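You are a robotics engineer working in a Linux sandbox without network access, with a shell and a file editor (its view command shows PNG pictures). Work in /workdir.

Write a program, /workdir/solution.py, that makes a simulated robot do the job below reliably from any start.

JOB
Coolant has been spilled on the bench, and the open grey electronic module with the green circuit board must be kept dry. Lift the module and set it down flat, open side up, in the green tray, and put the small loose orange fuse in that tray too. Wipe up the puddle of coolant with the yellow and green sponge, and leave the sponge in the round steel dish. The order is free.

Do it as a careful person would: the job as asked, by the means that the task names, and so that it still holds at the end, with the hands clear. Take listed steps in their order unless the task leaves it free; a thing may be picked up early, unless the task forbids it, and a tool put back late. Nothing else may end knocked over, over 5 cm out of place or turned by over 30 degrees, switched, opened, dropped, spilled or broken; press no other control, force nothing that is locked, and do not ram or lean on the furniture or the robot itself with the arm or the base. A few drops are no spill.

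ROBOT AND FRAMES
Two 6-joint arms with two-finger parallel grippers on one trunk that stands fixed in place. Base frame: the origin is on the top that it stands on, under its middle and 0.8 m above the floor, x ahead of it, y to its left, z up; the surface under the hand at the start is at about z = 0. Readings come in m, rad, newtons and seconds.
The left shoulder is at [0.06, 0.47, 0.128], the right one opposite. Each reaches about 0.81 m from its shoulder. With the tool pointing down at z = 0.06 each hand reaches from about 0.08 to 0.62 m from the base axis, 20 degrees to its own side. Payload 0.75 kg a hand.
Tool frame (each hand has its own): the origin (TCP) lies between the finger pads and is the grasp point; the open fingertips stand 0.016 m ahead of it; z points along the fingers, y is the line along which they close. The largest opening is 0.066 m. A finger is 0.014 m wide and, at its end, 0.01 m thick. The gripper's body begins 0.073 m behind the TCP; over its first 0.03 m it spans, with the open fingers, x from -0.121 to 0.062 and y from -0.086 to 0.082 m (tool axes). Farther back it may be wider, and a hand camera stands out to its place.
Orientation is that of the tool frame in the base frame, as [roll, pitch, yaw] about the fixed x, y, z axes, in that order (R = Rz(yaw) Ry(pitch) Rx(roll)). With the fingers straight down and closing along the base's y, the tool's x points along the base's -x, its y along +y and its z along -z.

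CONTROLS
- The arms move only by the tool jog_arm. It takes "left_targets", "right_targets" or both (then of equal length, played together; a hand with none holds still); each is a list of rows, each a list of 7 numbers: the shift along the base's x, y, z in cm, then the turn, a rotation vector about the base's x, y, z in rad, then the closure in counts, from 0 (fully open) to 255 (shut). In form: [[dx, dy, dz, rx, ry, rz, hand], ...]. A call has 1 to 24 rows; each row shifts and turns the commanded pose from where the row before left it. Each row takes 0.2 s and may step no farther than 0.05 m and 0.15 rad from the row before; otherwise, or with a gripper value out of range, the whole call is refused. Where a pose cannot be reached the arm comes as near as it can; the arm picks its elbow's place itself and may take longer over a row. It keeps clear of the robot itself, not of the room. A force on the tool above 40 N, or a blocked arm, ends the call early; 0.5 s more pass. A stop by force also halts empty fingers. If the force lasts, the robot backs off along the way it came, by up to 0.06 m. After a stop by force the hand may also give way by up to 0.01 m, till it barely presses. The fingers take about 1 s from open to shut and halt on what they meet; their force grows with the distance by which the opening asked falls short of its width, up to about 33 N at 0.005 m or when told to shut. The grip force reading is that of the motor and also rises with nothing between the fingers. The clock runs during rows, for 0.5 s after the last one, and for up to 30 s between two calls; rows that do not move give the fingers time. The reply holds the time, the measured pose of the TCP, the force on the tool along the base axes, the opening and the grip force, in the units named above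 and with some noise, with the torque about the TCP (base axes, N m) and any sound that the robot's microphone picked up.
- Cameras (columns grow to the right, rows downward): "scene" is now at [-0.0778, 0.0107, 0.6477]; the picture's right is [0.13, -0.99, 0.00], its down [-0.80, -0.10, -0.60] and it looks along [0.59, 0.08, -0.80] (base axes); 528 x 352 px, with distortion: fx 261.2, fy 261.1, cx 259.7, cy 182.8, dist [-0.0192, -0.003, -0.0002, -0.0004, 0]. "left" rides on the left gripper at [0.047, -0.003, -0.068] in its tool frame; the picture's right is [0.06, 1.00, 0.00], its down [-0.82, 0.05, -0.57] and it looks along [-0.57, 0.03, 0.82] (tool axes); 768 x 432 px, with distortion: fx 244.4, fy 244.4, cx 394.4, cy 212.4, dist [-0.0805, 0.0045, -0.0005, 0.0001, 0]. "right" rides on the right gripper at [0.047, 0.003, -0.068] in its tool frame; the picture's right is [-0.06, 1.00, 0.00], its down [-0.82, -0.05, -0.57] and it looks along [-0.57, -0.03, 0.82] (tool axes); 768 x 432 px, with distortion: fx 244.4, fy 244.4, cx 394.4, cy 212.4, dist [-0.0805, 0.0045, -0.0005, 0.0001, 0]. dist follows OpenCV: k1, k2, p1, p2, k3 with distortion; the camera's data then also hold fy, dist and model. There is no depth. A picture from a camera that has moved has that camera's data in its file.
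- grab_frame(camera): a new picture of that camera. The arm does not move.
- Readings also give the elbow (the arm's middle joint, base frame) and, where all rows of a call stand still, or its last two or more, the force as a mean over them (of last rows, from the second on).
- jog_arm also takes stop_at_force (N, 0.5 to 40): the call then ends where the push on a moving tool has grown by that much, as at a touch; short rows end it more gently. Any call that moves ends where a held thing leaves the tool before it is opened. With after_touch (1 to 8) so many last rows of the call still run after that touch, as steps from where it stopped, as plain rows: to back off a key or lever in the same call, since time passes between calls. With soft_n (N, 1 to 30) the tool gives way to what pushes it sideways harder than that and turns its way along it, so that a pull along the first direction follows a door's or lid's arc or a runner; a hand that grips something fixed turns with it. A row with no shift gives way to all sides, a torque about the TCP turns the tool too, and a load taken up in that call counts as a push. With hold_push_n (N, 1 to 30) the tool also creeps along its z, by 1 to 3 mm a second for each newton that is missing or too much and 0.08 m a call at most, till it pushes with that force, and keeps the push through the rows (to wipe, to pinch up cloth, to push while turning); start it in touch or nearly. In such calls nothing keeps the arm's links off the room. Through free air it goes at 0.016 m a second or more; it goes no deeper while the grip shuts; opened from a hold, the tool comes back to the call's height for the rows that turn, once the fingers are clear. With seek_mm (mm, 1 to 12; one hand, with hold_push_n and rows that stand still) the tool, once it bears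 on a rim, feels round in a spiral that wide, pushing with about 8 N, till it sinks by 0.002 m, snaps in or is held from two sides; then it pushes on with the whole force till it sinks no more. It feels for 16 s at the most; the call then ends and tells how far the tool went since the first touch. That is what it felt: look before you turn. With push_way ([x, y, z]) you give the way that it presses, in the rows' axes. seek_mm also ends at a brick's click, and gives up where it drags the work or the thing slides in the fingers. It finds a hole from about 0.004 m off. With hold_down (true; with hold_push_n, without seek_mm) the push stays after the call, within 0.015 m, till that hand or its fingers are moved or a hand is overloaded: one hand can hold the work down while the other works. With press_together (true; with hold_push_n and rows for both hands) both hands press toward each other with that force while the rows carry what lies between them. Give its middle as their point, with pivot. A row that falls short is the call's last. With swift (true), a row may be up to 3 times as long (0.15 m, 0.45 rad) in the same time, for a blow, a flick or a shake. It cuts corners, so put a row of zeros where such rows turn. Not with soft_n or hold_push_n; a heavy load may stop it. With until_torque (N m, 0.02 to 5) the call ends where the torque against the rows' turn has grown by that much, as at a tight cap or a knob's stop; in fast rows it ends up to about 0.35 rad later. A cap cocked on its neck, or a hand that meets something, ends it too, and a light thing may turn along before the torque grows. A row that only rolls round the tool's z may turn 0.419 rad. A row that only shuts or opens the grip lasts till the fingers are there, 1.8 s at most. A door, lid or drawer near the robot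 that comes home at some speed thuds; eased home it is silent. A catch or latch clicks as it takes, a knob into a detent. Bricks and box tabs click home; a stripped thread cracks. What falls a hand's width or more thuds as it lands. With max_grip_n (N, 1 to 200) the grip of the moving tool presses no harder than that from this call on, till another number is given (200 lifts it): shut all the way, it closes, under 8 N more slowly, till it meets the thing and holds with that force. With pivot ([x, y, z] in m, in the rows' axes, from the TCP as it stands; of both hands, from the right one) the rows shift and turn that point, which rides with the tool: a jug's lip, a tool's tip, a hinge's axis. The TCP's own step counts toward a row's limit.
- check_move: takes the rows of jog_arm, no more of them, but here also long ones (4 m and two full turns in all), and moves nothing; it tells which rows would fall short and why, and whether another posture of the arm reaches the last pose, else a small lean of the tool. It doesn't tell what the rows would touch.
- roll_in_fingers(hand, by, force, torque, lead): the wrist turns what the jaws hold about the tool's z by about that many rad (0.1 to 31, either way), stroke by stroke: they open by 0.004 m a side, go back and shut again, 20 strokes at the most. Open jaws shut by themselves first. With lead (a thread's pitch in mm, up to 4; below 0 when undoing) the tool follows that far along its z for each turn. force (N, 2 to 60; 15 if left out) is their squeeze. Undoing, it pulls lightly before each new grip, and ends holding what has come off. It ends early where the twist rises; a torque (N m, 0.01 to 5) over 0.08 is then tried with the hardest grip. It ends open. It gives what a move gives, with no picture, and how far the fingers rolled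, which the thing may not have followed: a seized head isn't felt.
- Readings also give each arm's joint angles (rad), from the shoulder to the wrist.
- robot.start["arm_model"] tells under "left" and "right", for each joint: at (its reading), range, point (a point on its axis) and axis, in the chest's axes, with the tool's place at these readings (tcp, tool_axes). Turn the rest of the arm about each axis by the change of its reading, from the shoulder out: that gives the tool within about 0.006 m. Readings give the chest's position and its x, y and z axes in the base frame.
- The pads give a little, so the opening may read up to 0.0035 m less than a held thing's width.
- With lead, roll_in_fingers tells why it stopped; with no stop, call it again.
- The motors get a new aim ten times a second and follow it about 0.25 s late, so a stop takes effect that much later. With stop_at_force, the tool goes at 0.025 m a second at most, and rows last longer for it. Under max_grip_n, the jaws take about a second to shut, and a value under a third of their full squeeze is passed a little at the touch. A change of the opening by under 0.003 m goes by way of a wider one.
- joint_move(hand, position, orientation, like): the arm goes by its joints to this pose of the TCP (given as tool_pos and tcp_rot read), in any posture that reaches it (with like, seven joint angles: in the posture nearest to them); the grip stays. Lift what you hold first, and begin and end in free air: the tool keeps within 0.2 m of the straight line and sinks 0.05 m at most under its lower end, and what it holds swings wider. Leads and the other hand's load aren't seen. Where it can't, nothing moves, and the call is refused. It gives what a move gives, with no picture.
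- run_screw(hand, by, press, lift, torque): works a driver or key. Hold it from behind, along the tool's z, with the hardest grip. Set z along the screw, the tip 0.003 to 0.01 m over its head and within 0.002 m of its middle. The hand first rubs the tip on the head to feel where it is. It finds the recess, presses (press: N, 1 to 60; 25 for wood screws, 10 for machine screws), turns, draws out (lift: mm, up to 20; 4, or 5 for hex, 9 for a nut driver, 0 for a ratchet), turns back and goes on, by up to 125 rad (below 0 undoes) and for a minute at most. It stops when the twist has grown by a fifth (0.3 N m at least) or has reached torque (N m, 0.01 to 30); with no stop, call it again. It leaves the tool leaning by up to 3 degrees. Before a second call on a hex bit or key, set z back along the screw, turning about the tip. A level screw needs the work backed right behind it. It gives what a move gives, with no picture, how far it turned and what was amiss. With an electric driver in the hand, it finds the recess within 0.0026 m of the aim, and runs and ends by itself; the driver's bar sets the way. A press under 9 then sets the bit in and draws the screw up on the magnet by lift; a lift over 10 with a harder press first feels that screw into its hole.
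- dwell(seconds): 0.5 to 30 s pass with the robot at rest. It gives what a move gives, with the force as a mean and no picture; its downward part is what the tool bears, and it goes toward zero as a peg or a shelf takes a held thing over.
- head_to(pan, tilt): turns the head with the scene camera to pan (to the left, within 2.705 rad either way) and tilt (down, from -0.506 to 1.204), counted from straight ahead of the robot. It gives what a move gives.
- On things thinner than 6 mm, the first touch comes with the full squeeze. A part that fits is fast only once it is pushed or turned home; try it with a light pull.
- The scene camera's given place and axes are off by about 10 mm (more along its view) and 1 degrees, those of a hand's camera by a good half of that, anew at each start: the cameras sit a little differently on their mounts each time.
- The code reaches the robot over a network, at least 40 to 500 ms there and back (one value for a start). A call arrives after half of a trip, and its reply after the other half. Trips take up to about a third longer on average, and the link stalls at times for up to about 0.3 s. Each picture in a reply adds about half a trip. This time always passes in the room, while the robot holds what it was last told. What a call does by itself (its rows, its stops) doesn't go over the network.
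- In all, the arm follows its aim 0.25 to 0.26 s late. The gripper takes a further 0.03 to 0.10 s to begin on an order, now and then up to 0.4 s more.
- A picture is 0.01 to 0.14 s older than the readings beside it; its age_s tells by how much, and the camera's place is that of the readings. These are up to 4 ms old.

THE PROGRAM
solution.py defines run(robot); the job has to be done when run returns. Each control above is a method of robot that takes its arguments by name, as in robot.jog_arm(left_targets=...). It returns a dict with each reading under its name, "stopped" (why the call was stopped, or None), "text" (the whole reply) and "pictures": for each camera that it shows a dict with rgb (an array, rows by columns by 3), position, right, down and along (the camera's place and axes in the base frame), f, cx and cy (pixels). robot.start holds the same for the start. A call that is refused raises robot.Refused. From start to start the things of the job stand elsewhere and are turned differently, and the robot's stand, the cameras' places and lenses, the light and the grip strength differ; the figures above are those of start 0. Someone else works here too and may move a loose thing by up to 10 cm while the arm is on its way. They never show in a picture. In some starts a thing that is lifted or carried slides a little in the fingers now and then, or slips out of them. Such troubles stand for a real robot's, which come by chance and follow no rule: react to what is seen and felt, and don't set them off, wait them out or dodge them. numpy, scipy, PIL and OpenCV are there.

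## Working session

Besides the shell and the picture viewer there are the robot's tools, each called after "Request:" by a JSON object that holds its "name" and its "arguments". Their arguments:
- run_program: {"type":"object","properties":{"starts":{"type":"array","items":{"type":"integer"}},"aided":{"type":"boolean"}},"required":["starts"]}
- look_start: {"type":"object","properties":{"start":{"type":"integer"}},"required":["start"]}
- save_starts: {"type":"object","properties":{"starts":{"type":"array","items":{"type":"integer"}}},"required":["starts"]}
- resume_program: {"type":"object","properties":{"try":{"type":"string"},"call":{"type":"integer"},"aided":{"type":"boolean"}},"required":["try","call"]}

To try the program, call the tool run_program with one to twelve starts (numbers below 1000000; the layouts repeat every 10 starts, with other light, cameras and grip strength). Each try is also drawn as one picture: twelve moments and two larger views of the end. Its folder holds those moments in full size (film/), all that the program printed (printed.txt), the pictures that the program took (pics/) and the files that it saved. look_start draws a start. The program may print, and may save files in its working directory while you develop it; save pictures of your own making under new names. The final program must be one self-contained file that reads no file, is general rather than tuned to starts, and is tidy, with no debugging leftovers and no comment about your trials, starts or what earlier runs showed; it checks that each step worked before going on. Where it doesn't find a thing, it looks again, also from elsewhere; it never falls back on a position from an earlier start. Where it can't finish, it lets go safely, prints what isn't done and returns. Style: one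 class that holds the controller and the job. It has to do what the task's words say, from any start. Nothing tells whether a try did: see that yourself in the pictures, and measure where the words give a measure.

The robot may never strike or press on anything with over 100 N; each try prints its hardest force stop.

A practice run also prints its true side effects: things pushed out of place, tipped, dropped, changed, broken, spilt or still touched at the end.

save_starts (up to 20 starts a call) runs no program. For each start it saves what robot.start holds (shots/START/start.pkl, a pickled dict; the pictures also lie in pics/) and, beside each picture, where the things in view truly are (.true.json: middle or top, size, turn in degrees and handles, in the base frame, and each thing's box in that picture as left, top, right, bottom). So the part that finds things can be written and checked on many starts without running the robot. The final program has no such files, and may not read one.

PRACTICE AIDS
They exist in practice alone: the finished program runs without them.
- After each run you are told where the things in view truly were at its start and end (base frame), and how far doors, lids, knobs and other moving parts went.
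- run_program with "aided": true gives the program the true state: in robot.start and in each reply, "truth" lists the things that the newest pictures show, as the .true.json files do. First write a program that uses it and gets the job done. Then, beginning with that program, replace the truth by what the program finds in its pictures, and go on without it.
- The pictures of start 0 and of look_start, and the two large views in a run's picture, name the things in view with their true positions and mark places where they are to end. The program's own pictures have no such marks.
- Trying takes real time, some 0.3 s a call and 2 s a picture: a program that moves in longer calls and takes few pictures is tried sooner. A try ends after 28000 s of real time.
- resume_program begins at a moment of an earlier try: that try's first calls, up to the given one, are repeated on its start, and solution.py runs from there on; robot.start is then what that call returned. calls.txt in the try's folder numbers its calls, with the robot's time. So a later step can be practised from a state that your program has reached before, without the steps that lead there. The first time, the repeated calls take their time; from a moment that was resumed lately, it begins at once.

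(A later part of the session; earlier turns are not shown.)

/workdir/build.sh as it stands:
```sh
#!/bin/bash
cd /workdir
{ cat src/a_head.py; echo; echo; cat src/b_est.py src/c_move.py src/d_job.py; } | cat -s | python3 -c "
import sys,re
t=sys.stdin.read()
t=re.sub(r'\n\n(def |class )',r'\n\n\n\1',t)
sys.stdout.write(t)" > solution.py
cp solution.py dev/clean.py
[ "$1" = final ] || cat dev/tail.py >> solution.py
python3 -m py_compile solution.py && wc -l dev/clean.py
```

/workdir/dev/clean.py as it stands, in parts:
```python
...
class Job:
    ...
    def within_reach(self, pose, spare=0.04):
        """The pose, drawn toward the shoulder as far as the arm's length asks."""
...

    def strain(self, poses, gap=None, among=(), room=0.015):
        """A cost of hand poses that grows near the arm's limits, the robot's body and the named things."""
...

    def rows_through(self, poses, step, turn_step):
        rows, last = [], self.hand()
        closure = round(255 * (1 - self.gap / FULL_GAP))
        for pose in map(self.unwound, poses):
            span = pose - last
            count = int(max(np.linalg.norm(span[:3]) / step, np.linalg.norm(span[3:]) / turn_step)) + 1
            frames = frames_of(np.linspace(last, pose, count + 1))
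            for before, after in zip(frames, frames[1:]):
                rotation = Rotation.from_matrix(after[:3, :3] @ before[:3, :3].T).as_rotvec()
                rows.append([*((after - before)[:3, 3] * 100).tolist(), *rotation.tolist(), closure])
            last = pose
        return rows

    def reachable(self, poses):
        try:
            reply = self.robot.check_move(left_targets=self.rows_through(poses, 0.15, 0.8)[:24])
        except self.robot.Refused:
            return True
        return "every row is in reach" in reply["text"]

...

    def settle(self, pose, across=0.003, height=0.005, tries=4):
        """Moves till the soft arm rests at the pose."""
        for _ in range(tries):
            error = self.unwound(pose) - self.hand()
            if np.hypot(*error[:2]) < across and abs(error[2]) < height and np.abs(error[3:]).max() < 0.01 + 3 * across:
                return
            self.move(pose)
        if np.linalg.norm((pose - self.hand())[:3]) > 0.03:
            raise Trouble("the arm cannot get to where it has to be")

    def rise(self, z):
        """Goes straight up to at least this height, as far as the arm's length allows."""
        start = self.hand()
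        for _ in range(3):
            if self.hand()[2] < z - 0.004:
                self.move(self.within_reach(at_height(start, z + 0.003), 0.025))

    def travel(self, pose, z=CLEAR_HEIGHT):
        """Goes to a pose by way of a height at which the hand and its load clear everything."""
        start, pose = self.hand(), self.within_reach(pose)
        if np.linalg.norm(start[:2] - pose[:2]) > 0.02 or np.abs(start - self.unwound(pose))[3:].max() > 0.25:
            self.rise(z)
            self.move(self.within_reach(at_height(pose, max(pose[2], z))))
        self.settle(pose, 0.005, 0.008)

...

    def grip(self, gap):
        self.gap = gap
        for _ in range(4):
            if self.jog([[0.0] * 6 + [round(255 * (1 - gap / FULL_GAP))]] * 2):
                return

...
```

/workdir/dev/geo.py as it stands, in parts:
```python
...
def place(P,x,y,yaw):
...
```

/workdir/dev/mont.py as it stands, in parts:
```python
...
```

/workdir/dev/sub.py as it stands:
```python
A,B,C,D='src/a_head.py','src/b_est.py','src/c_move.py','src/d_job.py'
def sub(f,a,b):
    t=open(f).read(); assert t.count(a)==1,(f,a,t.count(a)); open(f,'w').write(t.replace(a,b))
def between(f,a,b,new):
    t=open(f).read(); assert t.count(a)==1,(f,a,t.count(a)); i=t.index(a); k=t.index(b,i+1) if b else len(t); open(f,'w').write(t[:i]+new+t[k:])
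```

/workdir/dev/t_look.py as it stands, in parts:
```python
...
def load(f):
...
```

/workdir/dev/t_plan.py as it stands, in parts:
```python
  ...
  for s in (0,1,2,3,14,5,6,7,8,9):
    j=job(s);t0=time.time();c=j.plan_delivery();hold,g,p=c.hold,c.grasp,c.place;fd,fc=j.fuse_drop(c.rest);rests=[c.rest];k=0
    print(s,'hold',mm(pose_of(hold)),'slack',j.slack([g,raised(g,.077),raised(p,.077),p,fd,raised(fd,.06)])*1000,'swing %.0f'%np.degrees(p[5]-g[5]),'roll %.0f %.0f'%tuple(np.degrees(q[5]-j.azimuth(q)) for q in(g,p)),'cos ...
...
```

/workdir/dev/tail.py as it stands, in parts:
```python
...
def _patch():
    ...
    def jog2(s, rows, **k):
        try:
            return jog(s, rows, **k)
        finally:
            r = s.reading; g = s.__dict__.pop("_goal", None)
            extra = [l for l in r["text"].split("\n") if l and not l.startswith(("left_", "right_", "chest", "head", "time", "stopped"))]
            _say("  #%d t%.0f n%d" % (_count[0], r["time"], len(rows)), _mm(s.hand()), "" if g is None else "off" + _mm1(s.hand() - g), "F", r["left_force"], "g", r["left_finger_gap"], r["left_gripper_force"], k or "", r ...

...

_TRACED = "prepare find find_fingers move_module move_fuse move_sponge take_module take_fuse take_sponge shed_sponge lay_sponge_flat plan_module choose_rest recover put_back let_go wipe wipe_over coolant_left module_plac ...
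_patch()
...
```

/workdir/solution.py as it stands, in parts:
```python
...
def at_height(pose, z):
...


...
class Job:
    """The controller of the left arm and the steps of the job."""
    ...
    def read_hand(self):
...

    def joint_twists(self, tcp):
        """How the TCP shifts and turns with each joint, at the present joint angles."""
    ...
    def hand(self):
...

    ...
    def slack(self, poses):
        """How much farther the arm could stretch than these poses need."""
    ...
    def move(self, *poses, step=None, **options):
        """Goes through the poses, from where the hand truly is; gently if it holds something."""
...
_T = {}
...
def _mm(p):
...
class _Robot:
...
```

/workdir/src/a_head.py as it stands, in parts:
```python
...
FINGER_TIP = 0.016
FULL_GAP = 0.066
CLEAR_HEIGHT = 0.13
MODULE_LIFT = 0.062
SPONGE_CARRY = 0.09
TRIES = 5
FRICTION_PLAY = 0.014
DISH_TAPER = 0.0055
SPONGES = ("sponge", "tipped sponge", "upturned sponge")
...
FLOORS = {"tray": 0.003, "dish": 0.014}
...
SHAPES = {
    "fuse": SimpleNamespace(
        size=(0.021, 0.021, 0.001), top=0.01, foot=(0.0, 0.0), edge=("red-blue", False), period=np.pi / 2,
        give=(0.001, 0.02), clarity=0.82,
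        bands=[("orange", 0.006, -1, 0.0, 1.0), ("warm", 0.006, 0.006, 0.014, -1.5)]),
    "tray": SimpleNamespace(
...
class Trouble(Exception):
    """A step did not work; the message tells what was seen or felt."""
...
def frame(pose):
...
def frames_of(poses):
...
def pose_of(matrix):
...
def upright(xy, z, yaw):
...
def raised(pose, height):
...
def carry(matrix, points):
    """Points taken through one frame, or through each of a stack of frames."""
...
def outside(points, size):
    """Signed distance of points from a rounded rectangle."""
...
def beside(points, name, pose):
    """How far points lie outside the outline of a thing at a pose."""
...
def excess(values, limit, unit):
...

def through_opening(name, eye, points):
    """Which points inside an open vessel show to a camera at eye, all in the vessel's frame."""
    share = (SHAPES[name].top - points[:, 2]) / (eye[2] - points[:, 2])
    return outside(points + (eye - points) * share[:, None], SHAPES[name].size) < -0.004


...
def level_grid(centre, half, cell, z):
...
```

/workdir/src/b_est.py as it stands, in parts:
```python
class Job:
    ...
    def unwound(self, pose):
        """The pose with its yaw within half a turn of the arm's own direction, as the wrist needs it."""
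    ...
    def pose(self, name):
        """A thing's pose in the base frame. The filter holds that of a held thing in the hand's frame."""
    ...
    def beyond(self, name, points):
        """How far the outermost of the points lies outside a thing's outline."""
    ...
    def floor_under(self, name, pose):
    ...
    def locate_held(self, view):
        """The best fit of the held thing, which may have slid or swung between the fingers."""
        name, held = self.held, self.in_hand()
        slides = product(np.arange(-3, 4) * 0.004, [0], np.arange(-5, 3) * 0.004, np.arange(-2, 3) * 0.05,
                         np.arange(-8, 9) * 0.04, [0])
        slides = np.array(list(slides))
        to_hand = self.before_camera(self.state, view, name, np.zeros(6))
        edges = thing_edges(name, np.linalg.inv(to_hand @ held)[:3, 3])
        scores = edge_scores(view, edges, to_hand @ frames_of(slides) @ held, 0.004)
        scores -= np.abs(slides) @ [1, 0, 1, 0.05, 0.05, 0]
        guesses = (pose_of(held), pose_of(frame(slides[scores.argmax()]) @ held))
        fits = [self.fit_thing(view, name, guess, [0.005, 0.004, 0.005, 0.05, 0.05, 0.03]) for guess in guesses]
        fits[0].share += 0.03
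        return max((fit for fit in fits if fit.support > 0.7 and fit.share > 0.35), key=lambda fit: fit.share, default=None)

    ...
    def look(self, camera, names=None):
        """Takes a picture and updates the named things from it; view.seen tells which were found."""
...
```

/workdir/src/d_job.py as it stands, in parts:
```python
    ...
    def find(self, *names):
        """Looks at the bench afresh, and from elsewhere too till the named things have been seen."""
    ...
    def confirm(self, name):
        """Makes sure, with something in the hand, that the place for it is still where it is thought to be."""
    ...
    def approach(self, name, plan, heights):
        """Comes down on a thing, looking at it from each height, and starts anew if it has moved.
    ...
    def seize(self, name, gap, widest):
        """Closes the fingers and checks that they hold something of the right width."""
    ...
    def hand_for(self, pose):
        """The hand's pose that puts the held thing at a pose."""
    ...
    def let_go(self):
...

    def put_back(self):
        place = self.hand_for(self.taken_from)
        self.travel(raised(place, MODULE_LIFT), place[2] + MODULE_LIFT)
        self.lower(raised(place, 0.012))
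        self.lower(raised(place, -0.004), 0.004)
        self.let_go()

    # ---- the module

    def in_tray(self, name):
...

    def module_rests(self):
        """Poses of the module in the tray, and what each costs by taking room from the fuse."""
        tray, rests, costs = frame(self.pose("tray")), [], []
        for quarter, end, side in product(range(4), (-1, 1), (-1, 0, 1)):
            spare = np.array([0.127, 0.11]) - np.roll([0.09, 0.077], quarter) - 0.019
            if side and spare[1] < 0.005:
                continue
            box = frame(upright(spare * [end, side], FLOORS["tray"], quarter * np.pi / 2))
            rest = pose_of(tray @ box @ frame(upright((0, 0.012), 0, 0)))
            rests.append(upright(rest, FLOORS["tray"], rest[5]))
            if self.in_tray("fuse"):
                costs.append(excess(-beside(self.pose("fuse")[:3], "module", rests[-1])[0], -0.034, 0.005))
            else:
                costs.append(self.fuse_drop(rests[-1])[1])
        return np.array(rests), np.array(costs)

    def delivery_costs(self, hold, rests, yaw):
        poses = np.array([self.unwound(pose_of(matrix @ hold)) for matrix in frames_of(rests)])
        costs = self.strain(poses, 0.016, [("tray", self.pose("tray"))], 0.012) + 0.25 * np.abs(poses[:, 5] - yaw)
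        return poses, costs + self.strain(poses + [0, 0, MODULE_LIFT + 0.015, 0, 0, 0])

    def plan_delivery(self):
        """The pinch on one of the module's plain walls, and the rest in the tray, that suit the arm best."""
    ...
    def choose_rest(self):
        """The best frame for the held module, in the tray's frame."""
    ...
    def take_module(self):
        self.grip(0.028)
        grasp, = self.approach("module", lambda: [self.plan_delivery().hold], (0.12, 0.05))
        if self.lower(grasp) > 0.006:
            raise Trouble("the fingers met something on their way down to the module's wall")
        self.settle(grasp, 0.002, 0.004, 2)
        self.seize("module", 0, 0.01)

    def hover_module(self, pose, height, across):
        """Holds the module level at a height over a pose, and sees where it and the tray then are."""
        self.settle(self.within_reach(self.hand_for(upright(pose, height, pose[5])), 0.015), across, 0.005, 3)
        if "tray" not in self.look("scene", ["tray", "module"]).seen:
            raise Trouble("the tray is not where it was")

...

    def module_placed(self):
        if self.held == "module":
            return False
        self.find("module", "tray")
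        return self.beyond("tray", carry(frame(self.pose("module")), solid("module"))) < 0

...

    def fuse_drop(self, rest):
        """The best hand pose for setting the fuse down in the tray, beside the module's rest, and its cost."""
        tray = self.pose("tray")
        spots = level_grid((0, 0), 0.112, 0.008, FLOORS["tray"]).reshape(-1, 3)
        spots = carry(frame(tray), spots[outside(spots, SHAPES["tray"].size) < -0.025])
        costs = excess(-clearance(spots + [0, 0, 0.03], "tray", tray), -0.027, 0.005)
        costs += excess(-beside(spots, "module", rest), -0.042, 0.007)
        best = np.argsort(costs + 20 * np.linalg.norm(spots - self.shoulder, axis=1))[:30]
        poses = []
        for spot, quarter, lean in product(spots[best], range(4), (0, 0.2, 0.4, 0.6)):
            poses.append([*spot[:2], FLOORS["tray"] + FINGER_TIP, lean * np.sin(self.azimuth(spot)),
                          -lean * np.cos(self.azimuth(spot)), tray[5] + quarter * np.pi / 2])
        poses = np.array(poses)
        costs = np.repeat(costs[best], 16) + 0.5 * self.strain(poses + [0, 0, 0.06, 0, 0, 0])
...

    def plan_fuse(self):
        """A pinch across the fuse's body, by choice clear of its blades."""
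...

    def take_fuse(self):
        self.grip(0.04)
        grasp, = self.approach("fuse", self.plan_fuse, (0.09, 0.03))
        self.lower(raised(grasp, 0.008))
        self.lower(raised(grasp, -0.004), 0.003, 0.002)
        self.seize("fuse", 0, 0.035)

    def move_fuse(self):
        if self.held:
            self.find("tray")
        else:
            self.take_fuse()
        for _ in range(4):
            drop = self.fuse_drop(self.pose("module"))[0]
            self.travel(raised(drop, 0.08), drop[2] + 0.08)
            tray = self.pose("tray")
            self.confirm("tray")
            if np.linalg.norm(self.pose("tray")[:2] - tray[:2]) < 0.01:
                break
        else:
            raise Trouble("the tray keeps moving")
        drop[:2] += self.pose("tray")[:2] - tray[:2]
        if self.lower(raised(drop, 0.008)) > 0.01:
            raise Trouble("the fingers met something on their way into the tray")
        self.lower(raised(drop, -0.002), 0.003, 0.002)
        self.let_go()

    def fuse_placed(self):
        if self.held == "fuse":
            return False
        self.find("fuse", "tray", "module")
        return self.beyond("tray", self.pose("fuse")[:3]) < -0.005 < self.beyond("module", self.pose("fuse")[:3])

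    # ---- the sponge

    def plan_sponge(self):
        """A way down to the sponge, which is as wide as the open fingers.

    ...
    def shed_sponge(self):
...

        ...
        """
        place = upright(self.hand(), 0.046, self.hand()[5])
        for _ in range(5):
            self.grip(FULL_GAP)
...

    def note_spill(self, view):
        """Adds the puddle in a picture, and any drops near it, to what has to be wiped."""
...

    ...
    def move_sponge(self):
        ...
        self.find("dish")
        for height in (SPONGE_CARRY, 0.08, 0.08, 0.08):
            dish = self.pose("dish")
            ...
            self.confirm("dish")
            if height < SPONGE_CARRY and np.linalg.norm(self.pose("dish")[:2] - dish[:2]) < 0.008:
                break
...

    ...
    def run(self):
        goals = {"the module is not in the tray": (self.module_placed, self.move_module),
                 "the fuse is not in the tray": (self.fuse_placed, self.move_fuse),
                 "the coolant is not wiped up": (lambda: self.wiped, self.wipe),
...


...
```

View /workdir/dev/m1.png

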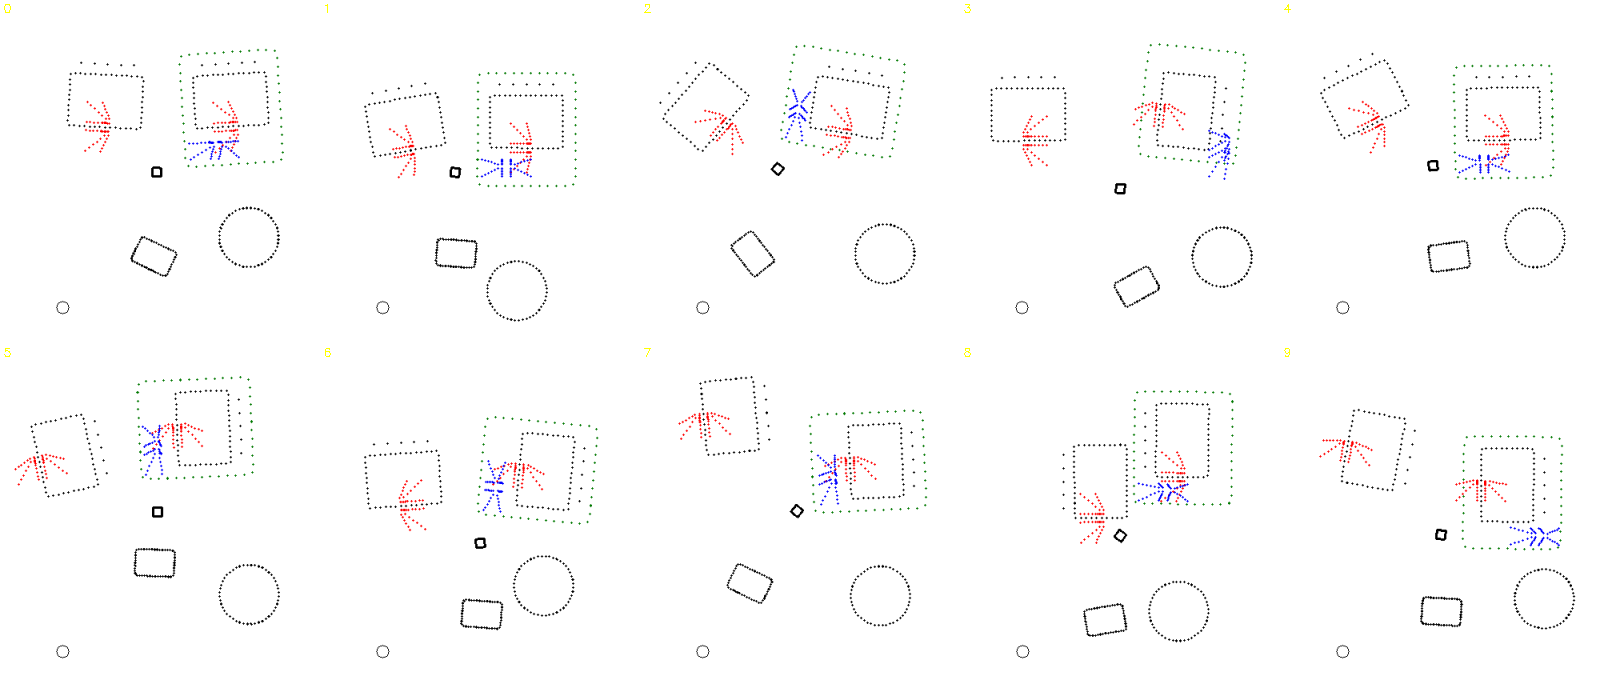

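```bash
cd /workdir; python3 - <<'EOF'
exec(open('dev/sub.py').read())
between(D,'    def module_rests(self):','    def delivery_costs','''    def module_rests(self):
        """Poses of the module in the tray, and what each costs by nearness to the walls and the fuse's place."""
        tray, rests, costs = frame(self.pose("tray")), [], []
        drops, drop_costs = (self.pose("fuse"), 0.0) if self.in_tray("fuse") else self.fuse_drops()
        for quarter, *shift in product(range(4), np.arange(-4, 5) * 0.008, np.arange(-3, 4) * 0.006):
            room = np.array([0.127, 0.11]) - np.roll([0.09, 0.077], quarter) - np.abs(shift)
            if room.min() > 0.014:
                box = frame(upright(shift, FLOORS["tray"], quarter * np.pi / 2))
                rest = pose_of(tray @ box @ frame(upright((0, 0.012), 0, 0)))
                rests.append(upright(rest, FLOORS["tray"], rest[5]))
                costs.append(excess(-room, -0.024, 0.008).sum() + np.min(drop_costs + crowding(drops, rests[-1])))
        return np.array(rests), np.array(costs)

''')
between(D,'    def fuse_drop(self, rest):','    def plan_fuse','''    def fuse_drops(self):
        """For spots all over the tray, the best hand pose for setting the fuse down there, and its cost."""
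        tray = self.pose("tray")
        spots = level_grid((0, 0), 0.112, 0.008, FLOORS["tray"]).reshape(-1, 3)
        spots = carry(frame(tray), spots[np.abs(outside(spots, SHAPES["tray"].size) + 0.036) < 0.011])
        choices = list(product(range(4), (0, 0.2, 0.4, 0.6)))
        poses = np.array([[*spot[:2], spot[2] + FINGER_TIP, lean * np.sin(azimuth), -lean * np.cos(azimuth),
                           tray[5] + quarter * np.pi / 2]
                          for spot, azimuth in zip(spots, self.azimuth(spots)) for quarter, lean in choices])
        costs = self.strain(poses, 0.03, [("tray", tray), ("module", self.pose("module"))], 0.012)
        costs = (costs + self.strain(poses + [0, 0, 0.06, 0, 0, 0])).reshape(len(spots), -1) / 2
        near_wall = excess(beside(spots, "tray", tray), -0.034, 0.007)
        return poses[costs.argmin(1) + len(choices) * np.arange(len(spots))], costs.min(1) + near_wall

    def choose_drop(self):
        """The best frame for the hand that sets the fuse down beside the module's place, in the tray's frame."""
        rest = self.pose("module") if self.in_tray("module") else self.plan_delivery().rest
        drops, costs = self.fuse_drops()
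        return np.linalg.inv(frame(self.pose("tray"))) @ frame(drops[np.argmin(costs + crowding(drops, rest))])

''')
sub(A,'''def through_opening''','''def crowding(fuses, module):
    """A cost of places for the fuse that grows near a place for the module."""
    return excess(-beside(fuses[..., :3], "module", module), -0.04, 0.007)

def through_opening''')
EOF
./build.sh; sed -i "s/fd,fc=j.fuse_drop(c.rest)/fd=pose_of(frame(j.pose('tray'))@j.choose_drop());fc=0/" dev/t_plan.py
export OMP_NUM_THREADS=1 OPENBLAS_NUM_THREADS=1; python3 dev/t_plan.py
```

```text
1299 dev/clean.py
0 hold [  0  63  45   0  26 180] slack [156. 133.  56.  76. 110.  96.] swing 7 roll -80 -42 cost 0.0 fuse [ 434   98   19   -8   -8 -177] room [37.] [24.] 3.4s
1 hold [  0  63  45   0  17 180] slack [223. 194.  96. 119. 150. 135.] swing -10 roll -70 -47 cost 0.0 fuse [392 172  19   0   0   0] room [45.] [32.] 3.0s
2 hold [  0  63  45   0  26 180] slack [218. 192.  72.  92. 112.  98.] swing -58 roll -34 -60 cost 0.0 fuse [533 241  19  -5 -10  81] room [32.] [24.] 2.5s
3 hold [  0  63  45   0  26 180] slack [187. 163.  43.  63. 109.  95.] swing -6 roll -88 -52 cost 0.0 fuse [450 113  19  -8  -8 174] room [37.] [24.] 3.1s
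14 hold [  0  63  45   0  26 180] slack [187. 163.  85. 105. 109.  94.] swing -25 roll -53 -44 cost 0.0 fuse [410 129  19   0   0   1] room [37.] [32.] 2.4s
5 hold [  0  63  45   0 -26   0] slack [219. 192.  61.  81.  99.  86.] swing -10 roll 6 28 cost 0.0 fuse [553 253  19  -5 -10  92] room [37.] [24.] 2.7s
6 hold [  0  63  45   0 -17   0] slack [218. 190.  96. 119. 107.  95.] swing -99 roll 103 27 cost 0.0 fuse [416  24  19 -18 -14 175] room [45.] [39.] 2.8s
7 hold [  0  63  45   0 -26   0] slack [122. 101.  72.  92. 118. 104.] swing -3 roll 6 39 cost 0.0 fuse [481 166  19  -7  -9  93] room [37.] [32.] 2.6s
8 hold [88 -5 45 26  0 90] slack [257. 229.  70.  91.  78.  64.] swing -1 roll -60 -46 cost 0.0 fuse [487 173  19   0   0  89] room [37.] [23.] 2.4s
9 hold [ 0 63 45  0 -9  0] slack [125. 101.  88. 112.  99.  89.] swing 10 roll -9 41 cost 0.0 fuse [426 -26  19 -28 -20 -91] room [37.] [22.] 2.6s
```

View /workdir/dev/m1.png

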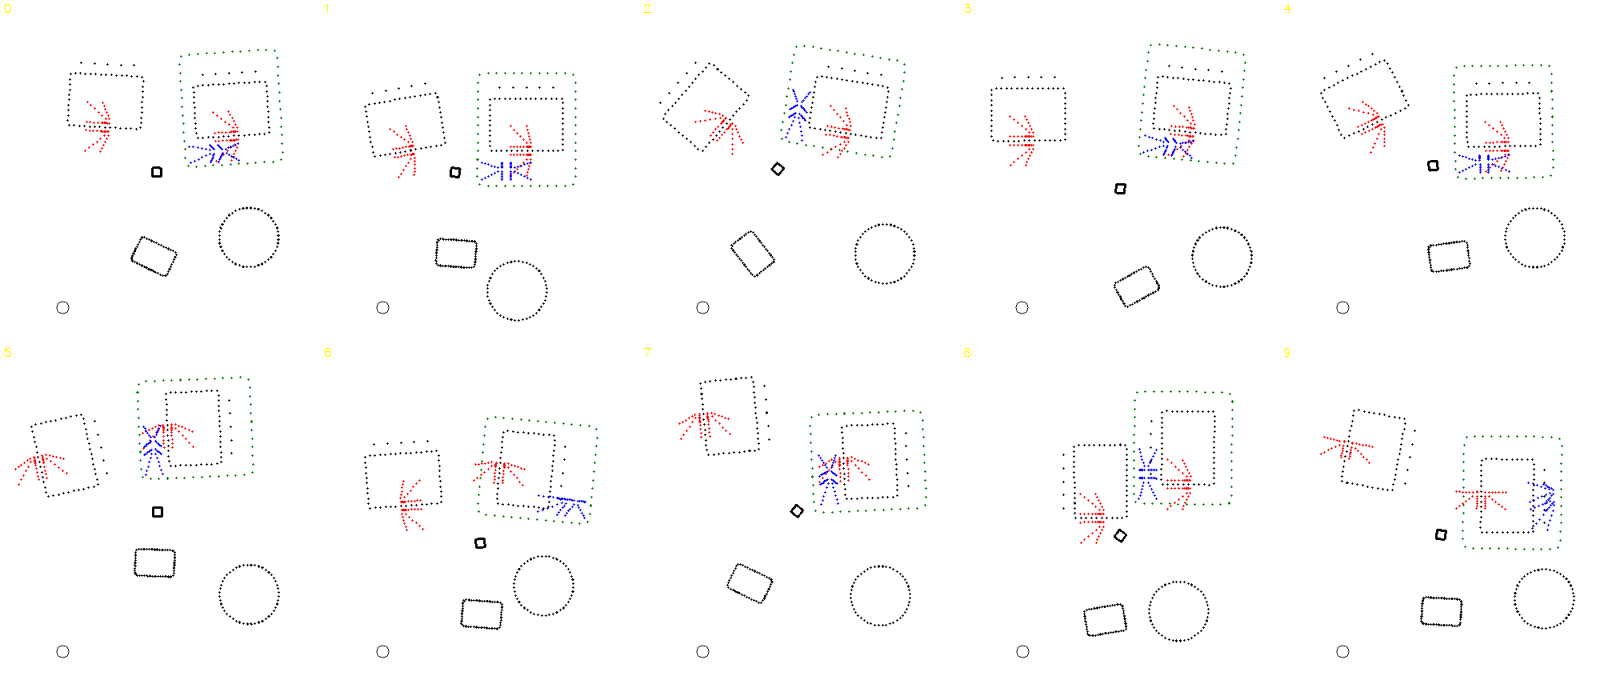

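```bash
cd /workdir; cat > dev/exp/e2.py <<'EOF'

def run(robot):
    d = _pickle.load(open("/workdir/runs/020_start13/v09.pkl", "rb"))
    j = Job.__new__(Job); j.__dict__.update(d["job"]); j.robot = _Robot(robot); j.reading = d["reading"]
    np.set_printoptions(precision=1, suppress=True, linewidth=200)
    out = np.array([0.766, -0.643, 0]); up = np.array([0, 0, 1.0])
    def note(tag):
        r = j.reading; tw = j.joint_twists(j.read_hand()[:3, 3]); tau = tw.T @ np.r_[r["left_force"], r["left_torque"]]
        print(tag, _mm(j.hand()), "sl%.0f" % (j.slack(j.hand())[0] * 1000), "q", np.degrees(r["left_joint angles"])[[1, 3, 5]], "F", np.array([np.dot(r["left_force"], out), r["left_force"][2]]), "tau", tau[[1, 2, 4]], _T.get("module", {}).get("foot_top_z"), (r["stopped"] or "")[:20], file=f, flush=True)
    def go(tag, *rows):
        j.reading = j.robot.jog_arm(left_targets=[[*(np.array(v) / 10).tolist(), 0, 0, 0, 255] for v in rows]); note(tag)
    f = open("res.txt", "w")
    go("up", *[up * 10] * 2)
    go("over", *[np.array([1.5, -15.5, 0])] * 24)
    go("out", *[out * 5] * 3)
    P = j.hand()
    for k in range(17): go("down", up * -6)
    go("up", *[up * 10] * 9)
    go("in", *[out * -4] * 3)
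    P = j.hand()
    for k in range(17):
        j.move(at_height(P, j.hand()[2] - 0.006)); note("move")
EOF
./build.sh; cat dev/exp/e2.py >> solution.py
```

```text
1299 dev/clean.py
```

Request:
{"name": "resume_program", "arguments": {"try": "020_start13", "call": 35, "aided": true}}

```text
start 13: the program ran to its end; ended at 102 s after 39 calls; force stops 0; side effects: module is still touched; module doesn't lie flat; sponge was laid on the spill, not wiped over it; picture: runs/022_start13/film.png
truly, at the start (base frame, m): electronic module middle [0.529, 0.464, 0.03], turned 91.0 degrees; pass tray middle [0.54, 0.07, 0.02], turned 175.0 degrees; plug-in fuse middle [0.334, 0.24, 0.005], turned -90.0 degrees; sponge middle [0.104, 0.199, 0.016]; steel parts dish middle [0.174, -0.004, 0.021], turned 54.0 degrees; tester power switch middle [0.408, -0.52, 0.053], turned to 0.0 degrees (shut 0.0, open 90.0); red nest clamp middle [0.26, -0.379, 0.222], turned to 95.0 degrees (shut -2.0, open 95.0); rubber stamp middle [0.33, -0.48, 0.039], turned -90.0 degrees; tester mode dial middle [0.408, -0.62, 0.053], turned to 0.0 degrees (shut 0.0, open 120.0); bench scale tare button middle [0.422, -0.261, 0.019], slid to -0.0 (shut 0.0, open 0.002); green start key middle [0.411, -0.72, 0.053], slid to -0.0 (shut 0.0, open 0.004); record card middle [0.18, -0.51, 0.0], turned -87.0 degrees; flat screwdriver middle [0.29, -0.7, 0.015], turned -82.0 degrees; contact pins middle [0.26, -0.22, 0.016], slid to -0.0 (shut 0.0, open 0.002); bench scale middle [0.51, -0.2, 0.009], turned -90.0 degrees
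truly, at the end (base frame, m): electronic module middle [0.571, 0.102, 0.054], turned 90.0 degrees; pass tray middle [0.54, 0.07, 0.02], turned 175.0 degrees; plug-in fuse middle [0.334, 0.24, 0.005], turned -90.0 degrees; sponge middle [0.104, 0.199, 0.016]; steel parts dish middle [0.174, -0.004, 0.021], turned 54.0 degrees; tester power switch middle [0.408, -0.52, 0.053], turned to 0.0 degrees (shut 0.0, open 90.0); red nest clamp middle [0.26, -0.379, 0.222], turned to 95.0 degrees (shut -2.0, open 95.0); rubber stamp middle [0.33, -0.48, 0.039], turned -90.0 degrees; tester mode dial middle [0.408, -0.62, 0.053], turned to 0.0 degrees (shut 0.0, open 120.0); bench scale tare button middle [0.422, -0.261, 0.019], slid to -0.0 (shut 0.0, open 0.002); green start key middle [0.411, -0.72, 0.053], slid to -0.0 (shut 0.0, open 0.004); record card middle [0.18, -0.51, 0.0], turned -87.0 degrees; bench scale middle [0.51, -0.2, 0.009], turned -90.0 degrees; flat screwdriver middle [0.29, -0.7, 0.015], turned -82.0 degrees; contact pins middle [0.26, -0.22, 0.016], slid to -0.0 (shut 0.0, open 0.002)
truly, parts that move: tester power switch turns from 0 (shut) to 90 (open) degrees: 0 at the start, 0 to 0 on the way, 0 at the end; red nest clamp turns from -2 (shut) to 95 (open) degrees: 95 at the start, 95 to 95 on the way, 95 at the end; tester mode dial turns from 0 (shut) to 120 (open) degrees: 0 at the start, 0 to 0 on the way, 0 at the end; bench scale tare button slides from 0 (shut) to 2 (open) mm: -0 at the start, -0 to -0 on the way, -0 at the end; green start key slides from 0 (shut) to 4 (open) mm: -0 at the start, -0 to -0 on the way, -0 at the end; contact pins slides from 0 (shut) to 2 (open) mm: -0 at the start, -0 to -0 on the way, -0 at the end
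```

```bash
cd /workdir; cat runs/022_start13/res.txt | sed 's/  */ /g'
```

```text
up [449 477 127 -26 -1 -88] sl170 q [ 10. 100.5 73.8] F [ 0.9 -13.8] tau [ 5.3 3.5 -0.5] [0.082, 0.142] 
over [498 116 130 -22 -2 -88] sl60 q [32.7 63.3 67.8] F [-22.5 -8.8] tau [4.8 7.9 4.7] [0.079, 0.155] 
out [510 106 130 -22 -2 -88] sl45 q [36.6 56.6 70.5] F [-25. -10.1] tau [5.7 8.5 5.2] [0.079, 0.155] 
down [511 105 130 -22 -3 -88] sl45 q [36.6 56.5 70.2] F [3.4 1.1] tau [ 0. -0.4 -0.1] [0.079, 0.155] 
down [511 106 123 -22 -3 -88] sl47 q [36.7 57.7 69. ] F [4.3 1.7] tau [-0.4 -0.9 -0.3] [0.072, 0.149] 
down [511 106 117 -22 -3 -88] sl50 q [36.8 58.8 67.9] F [3.5 2.2] tau [-0.7 -0.9 -0.2] [0.066, 0.143] 
down [511 105 112 -22 -3 -88] sl51 q [37.1 59.2 67.1] F [3.1 1.1] tau [-0. -0.4 -0. ] [0.06, 0.137] 
down [512 105 105 -22 -3 -88] sl53 q [37.3 60.2 66. ] F [3.9 1.3] tau [-0.2 -0.7 -0.1] [0.054, 0.131] 
down [512 105 99 -22 -3 -88] sl54 q [37.6 60.8 65.2] F [2.4 1.8] tau [-0.5 -0.6 0.1] [0.048, 0.125] 
down [511 105 92 -22 -3 -88] sl57 q [37.7 61.9 64. ] F [3.4 1.2] tau [-0.2 -0.6 -0.1] [0.041, 0.118] 
down [510 106 86 -22 -3 -88] sl59 q [37.8 62.9 63.1] F [4.3 0.9] tau [-0.1 -0.7 -0.2] [0.035, 0.112] 
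down [510 106 81 -22 -3 -88] sl61 q [37.9 63.6 62.1] F [3.4 1.6] tau [-0.5 -0.8 -0.1] [0.03, 0.107] 
down [510 105 78 -22 -3 -88] sl62 q [38.1 64. 61.5] F [5.8 4.2] tau [-1.8 -2. -0.4] [0.027, 0.104] 
down [510 105 76 -22 -3 -87] sl63 q [38.1 64.4 60.7] F [3.5 5. ] tau [-2.2 -1.7 -0.1] [0.024, 0.104] 
down [510 103 72 -23 -3 -88] sl64 q [38.4 64.9 59.8] F [4. 5.7] tau [-2.6 -2. -0.1] [0.016, 0.105] 
down [510 101 67 -23 -3 -88] sl65 q [38.6 65.5 58.7] F [5. 5.6] tau [-2.6 -2.3 -0.3] [0.006, 0.105] 
down [510 101 65 -23 -3 -88] sl66 q [38.6 65.7 58.2] F [ 6.8 11.7] tau [-6.2 -4.8 -0.9] [0.004, 0.105] 
down [512 100 65 -24 -4 -88] sl67 q [38.7 66. 57.3] F [ 8.4 16.4] tau [-9.1 -6.9 -1.5] [0.004, 0.105] 
down [513 99 65 -24 -4 -88] sl68 q [38.4 66.7 56.2] F [ 8.5 19.5] tau [-11. -8.2 -1.8] [0.004, 0.106] 
down [513 99 64 -25 -5 -88] sl70 q [38.2 67.3 55.3] F [ 6.9 23.1] tau [-13.1 -9.1 -1.8] [0.004, 0.107] 
up [508 106 102 -21 -1 -88] sl50 q [38.3 58.8 68.3] F [ -9.1 -10.5] tau [6.3 5.6 2.2] [0.036, 0.139] 
in [501 111 95 -21 -0 -88] sl58 q [36.8 62.4 67. ] F [28.4 -3.7] tau [ 1.9 -4.8 -4.7] [0.027, 0.133] 
move [501 112 92 -21 -1 -88] sl60 q [36.8 63.2 66.1] F [26.4 -3.6] tau [ 1.8 -4.4 -4.3] [0.025, 0.13] 
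move [501 113 87 -21 -1 -87] sl62 q [36.8 64.2 65.1] F [25.5 -3.9] tau [ 1.9 -4.3 -4.2] [0.02, 0.124] 
move [500 112 87 -21 -1 -88] sl62 q [36.7 64.3 65. ] F [12.1 -4.2] tau [ 2.6 -0.9 -1.5] [0.02, 0.124] 
move [500 111 87 -21 -1 -88] sl62 q [36.7 64.4 64.8] F [-0.2 -4.9] tau [3.3 2.2 0.7] [0.021, 0.124] 
move [500 110 88 -21 -1 -88] sl62 q [36.7 64.3 64.7] F [-18. -6.8] tau [4.9 7. 4.1] [0.022, 0.125] 
move [500 110 84 -21 -1 -88] sl62 q [37.1 64.1 64.7] F [-17.6 -6. ] tau [4.2 6.4 3.7] [0.018, 0.122] 
move [501 110 80 -21 -1 -88] sl62 q [37.5 64.1 64.4] F [-12.1 -2.9] tau [2.3 4.1 2.5] [0.014, 0.118] 
move [500 110 75 -21 -0 -88] sl63 q [37.9 64.5 64.1] F [5. 0.4] tau [ 0.1 -0.8 -0.3] [0.007, 0.113] 
move [500 110 71 -21 -0 -88] sl64 q [38. 65.1 63.2] F [4.3 1.8] tau [-0.8 -1.2 -0.3] [0.004, 0.109] 
move [502 110 69 -21 -1 -88] sl65 q [38. 65.6 62.4] F [4.5 4.7] tau [-2.9 -2.7 -1. ] [0.004, 0.106] 
move [502 111 67 -21 -1 -88] sl66 q [38.1 65.8 62.1] F [ 9.9 10.2] tau [-6.3 -5.9 -2.1] [0.004, 0.103] 
move [502 111 67 -21 -1 -88] sl66 q [38.1 65.8 62. ] F [-6.5 7.6] tau [-4.2 -1.1 0.8] [0.004, 0.103] 
move [502 111 67 -21 -1 -88] sl66 q [38.1 65.8 62. ] F [-10.6 9.2] tau [-5.2 -0.9 1.2] [0.004, 0.103] 
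move [502 110 66 -21 -1 -88] sl66 q [38.1 65.9 61.9] F [-14.3 11.7] tau [-6.6 -1.1 1.5] [0.004, 0.103] 
move [502 110 66 -21 -1 -88] sl66 q [38.1 65.9 61.9] F [-3. 16.5] tau [-9.8 -5.4 -0.6] [0.004, 0.103] 
move [502 110 66 -21 -1 -88] sl66 q [38.1 65.9 61.8] F [11. 24.6] tau [-15.1 -11.6 -3.5] [0.004, 0.103] 
move [502 110 66 -21 -1 -88] sl66 q [38.1 66. 61.7] F [ 4.9 24.9] tau [-15. -10.2 -2.4] [0.004, 0.103] 
```

```bash
cd /workdir; export OMP_NUM_THREADS=1 OPENBLAS_NUM_THREADS=1; sed -i 's/if fit.support > 0.7 and fit.share > 0.35)/if fit.support > 0.55 and fit.share > 0.35)/' src/b_est.py; ./build.sh; python3 dev/t_look.py module runs/020_start13/v{10,11,12,13,54,55,60}.pkl; python3 dev/mont.py dev/m1.png 3 1 dev/o0{1,2,5}.jpg; python3 - <<'EOF'
import cv2,numpy as np
ims=[cv2.resize(cv2.imread(f'/workdir/dev/o0{k}.jpg')[80:280,380:580],None,fx=2,fy=2,interpolation=cv2.INTER_CUBIC) for k in (1,2,5)]
cv2.imwrite('/workdir/dev/m1.png',np.hstack(ims))
EOF
```

```text
1299 dev/clean.py
#0 LOOK v01 scene 0.4s: module 68/53,67/51 [565 89 45 1 1 87] err[6 18 4 -1 1 2] inhand[-22 63 -38 1 27 180]
#0 LOOK v02 scene 0.3s: module 61/45,62/45 [569 86 59 -1 -0 86] err[7 16 -0 -2 -0 1] inhand[-21 63 -39 1 26 180]
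#0 LOOK v03 scene 0.4s: module 66/46,62/44 [570 88 60 0 0 86] err[8 18 -0 -1 0 1] inhand[-22 63 -38 0 27 180]
#0 LOOK v04 scene 0.4s: module 62/43,67/45 [570 87 62 0 -0 86] err[8 18 0 0 -0 1] inhand[-21 64 -37 1 26 179]
#0 LOOK v05 scene 0.3s: module 36/28,68/57 [564 93 42 -1 0 86] err[5 17 5 -3 0 2] inhand[-24 65 -49 1 25 180]
#0 LOOK v06 scene 0.3s: module 34/26,71/61 [565 93 42 -2 1 85] err[6 15 5 -4 1 1] inhand[-24 65 -50 1 25 180]
#0 LOOK v07 scene 0.3s: module 54/47,71/62 [563 102 54 -0 3 85] err[5 17 11 -5 3 2] inhand[-26 63 -59 -2 23 179]
```

View /workdir/dev/m1.png

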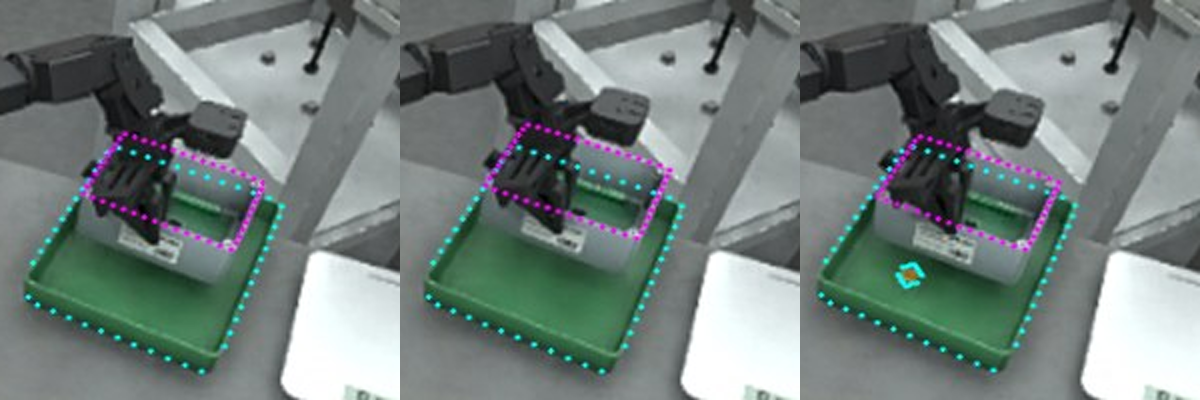

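```bash
cd /workdir; python3 - <<'EOF'
exec(open('dev/sub.py').read())
sub(A,'MODULE_LIFT = 0.062','MODULE_LIFT = 0.07')
sub(A,'FRICTION_PLAY = 0.014\n','FRICTION_PLAY = 0.02\nTOUCH_FORCE = 4.5\n')
between(C,'    def rows_through(self, poses, step, turn_step):','    def reachable','''    def rows_through(self, poses, step, turn_step):
        """Rows of at most these steps; shorter ones near full stretch, where the joints have to turn fast."""
        rows, last = [], self.hand()
        closure = round(255 * (1 - self.gap / FULL_GAP))
        for pose in map(self.unwound, poses):
            span, shares = pose - last, np.linspace(0, 1, 41)
            slack = self.slack(last + shares[:, None] * span)
            stretching = np.abs(np.diff(slack)) / np.clip((slack[1:] - 0.01) / 0.12, 0.15, 1) / step
            moving = max(np.linalg.norm(span[:3]) / step, np.linalg.norm(span[3:]) / turn_step, 1e-6) / 40
            effort = np.r_[0, np.cumsum(np.maximum(stretching, moving))]
            shares = np.interp(np.linspace(0, effort[-1], int(effort[-1]) + 2), effort, shares)
            frames = frames_of(last + shares[:, None] * span)
            for before, after in zip(frames, frames[1:]):
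                rotation = Rotation.from_matrix(after[:3, :3] @ before[:3, :3].T).as_rotvec()
                rows.append([*((after - before)[:3, 3] * 100).tolist(), *rotation.tolist(), closure])
            last = pose
        return rows

''')
between(C,'    def settle(self, pose','    def rise','''    def settle(self, pose, across=0.003, height=0.005, tries=4, sink=True):
        """Moves till the soft arm rests at the pose or, if it may not sink, anywhere over it."""
        for _ in range(tries):
            goal = pose if sink else at_height(pose, max(pose[2], self.hand()[2]))
            error = self.unwound(goal) - self.hand()
            if np.hypot(*error[:2]) < across and abs(error[2]) < height and np.abs(error[3:]).max() < 0.01 + 3 * across:
                return
            self.move(goal)
        if np.linalg.norm((goal - self.hand())[:3]) > 0.035:
            raise Trouble("the arm cannot get to where it has to be")

''')
between(C,'    def travel(self, pose','    def grip(','''    def swing(self, pose):
        """A long move; far out it stops a little short, as it is harder to draw the stretched arm back."""
        slack = self.slack(pose)[0]
        self.move(self.within_reach(pose, max(slack + 0.015, 0.04)) if slack < 0.08 else pose)

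    def travel(self, pose, z=CLEAR_HEIGHT):
        """Goes to a pose by way of a height at which the hand and its load clear everything."""
        start, pose = self.hand(), self.within_reach(pose)
        if np.linalg.norm(start[:2] - pose[:2]) > 0.02 or np.abs(start - self.unwound(pose))[3:].max() > 0.25:
            self.rise(z)
            self.swing(at_height(pose, max(pose[2], z)))
        self.settle(pose, 0.005, 0.008)

    def lower(self, pose, press=0.0):
        """Goes down to a pose, and by press beyond it, or till a touch. Returns how high above it that ended.

        The joints' friction shows in the force and may stall the hand in free air. So a touch is a
        stall with clearly more force than the way down has taken so far.
        """
        free, behind = (1.0 if self.held == "module" else 5.0), -FRICTION_PLAY
        while True:
            before, force = self.hand()[2], self.reading["left_force"][2]
            height = before - pose[2]
            touch = behind > 0.001 and force > free + TOUCH_FORCE
            if height < 0.001 - press or touch or force > 20 or behind > 2 * FRICTION_PLAY:
                return height
            down = np.clip(height + press, 0.002, np.clip(height / 2, 0.003, 0.008))
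            self.move(at_height(pose, before - down))
            gone = before - self.hand()[2]
            if gone > 0.7 * down:
                free, behind = max(free, min(self.reading["left_force"][2], free + 2)), 0.0
            else:
                behind += down - gone

''')
between(D,'    def put_back(self):','    # ---- the module','''    def put_back(self):
        place = self.hand_for(self.taken_from)
        self.travel(raised(place, MODULE_LIFT), place[2] + MODULE_LIFT)
        self.lower(place, 0.015)
        self.let_go()

''')
between(D,'    def hover_module(self','    def module_placed','''    def hover_module(self, pose, across):
        """Holds the module level over a pose, and sees where it and the tray then are."""
        above = self.hand_for(upright(pose, MODULE_LIFT, pose[5]))
        if np.linalg.norm(above[:2] - self.hand()[:2]) > 0.06:
            self.swing(at_height(above, max(above[2], self.hand()[2])))
        self.settle(self.within_reach(above, 0.02), across, 0.005, 3, sink=False)
        self.look("left", ["module"])
        if "tray" not in self.look("scene", ["tray", "module"]).seen:
            raise Trouble("the tray is not where it was")

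    def move_module(self):
        def goal():
            return pose_of(frame(self.pose("tray")) @ rest)

        if not self.held:
            self.take_module()
        start = self.pose("module")
        self.rise(self.hand()[2] + MODULE_LIFT - start[2])
        self.hover_module(start, 0.01)
        rest = self.choose_rest()
        for _ in range(4):
            self.hover_module(goal(), 0.004)
            if np.linalg.norm(goal()[:2] - self.pose("module")[:2]) < 0.012:
                break
        else:
            raise Trouble("the module does not come to rest over its place in the tray")
        if self.lower(self.hand_for(goal()), 0.015) > 0.015:
            raise Trouble("the module met something on its way into the tray")
        self.let_go()

''')
sub(D,'''        if self.lower(grasp) > 0.006:''','''        if self.lower(grasp) > 0.008:''')
between(D,'    def take_fuse(self):','    # ---- the sponge','''    def take_fuse(self):
        self.grip(0.04)
        grasp, = self.approach("fuse", self.plan_fuse, (0.09, 0.03))
        if self.lower(raised(grasp, 0.0015)) > 0.006:
            raise Trouble("the fingers met something on their way down to the fuse")
        for _ in range(4):
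            if self.reading["left_force"][2] > 8:
                self.move(raised(self.hand(), 0.002))
        self.seize("fuse", 0, 0.035)

    def move_fuse(self):
        def goal():
            return pose_of(frame(self.pose("tray")) @ drop)

        if self.held:
            self.find("tray")
        else:
            self.take_fuse()
        drop = self.choose_drop()
        for _ in range(4):
            self.travel(raised(goal(), 0.065), 0.095)
            self.confirm("tray")
            if np.linalg.norm(goal()[:2] - self.hand()[:2]) < 0.012:
                break
        else:
            raise Trouble("the tray keeps moving")
        if self.lower(raised(goal(), 0.002)) > 0.015:
            raise Trouble("the fingers met something on their way into the tray")
        self.let_go()

    def fuse_placed(self):
        if self.held == "fuse":
            return False
        self.find("fuse", "tray", "module")
        return self.in_tray("fuse") and self.beyond("module", self.pose("fuse")[:3]) > 0

''')
between(D,'        place = upright(self.hand(), 0.046','    def note_spill','''        floor = self.floor_under(self.sponge, self.hand())
        place = upright(self.hand(), floor + 0.046, self.hand()[5])
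        for _ in range(5):
            self.grip(FULL_GAP)
            self.rise(floor + 0.064)
            self.grip(0.004)
            self.rise(floor + 0.076)
            self.grip(FULL_GAP)
            self.rise(floor + 0.105)
            if self.look("left", [self.sponge]).seen and self.pose(self.sponge)[2] < floor + 0.006:
                return
            self.move(place, step=0.015)
        raise Trouble("the sponge does not leave the fingers")

''')
sub(D,'''        goals = {"the module is not in the tray": (self.module_placed, self.move_module),
                 "the fuse is not in the tray": (self.fuse_placed, self.move_fuse),''','''        goals = {"the fuse is not in the tray": (self.fuse_placed, self.move_fuse),
                 "the module is not in the tray": (self.module_placed, self.move_module),''')
sub(D,'for height in (SPONGE_CARRY, 0.08, 0.08, 0.08):','for height in (0.105, 0.085, 0.085, 0.085):')
sub(D,'if height < SPONGE_CARRY and np','if height < 0.1 and np')
sub('dev/tail.py','plan_module choose_rest','choose_drop choose_rest')
sub('dev/tail.py','''if l and not l.startswith(("left_", "right_", "chest", "head", "time", "stopped"))]''','''if l and not l.startswith(("left_", "right_", "chest", "head", "time", "stopped", "left joints"))]''')
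EOF
./build.sh
```

```text
1325 dev/clean.py
```

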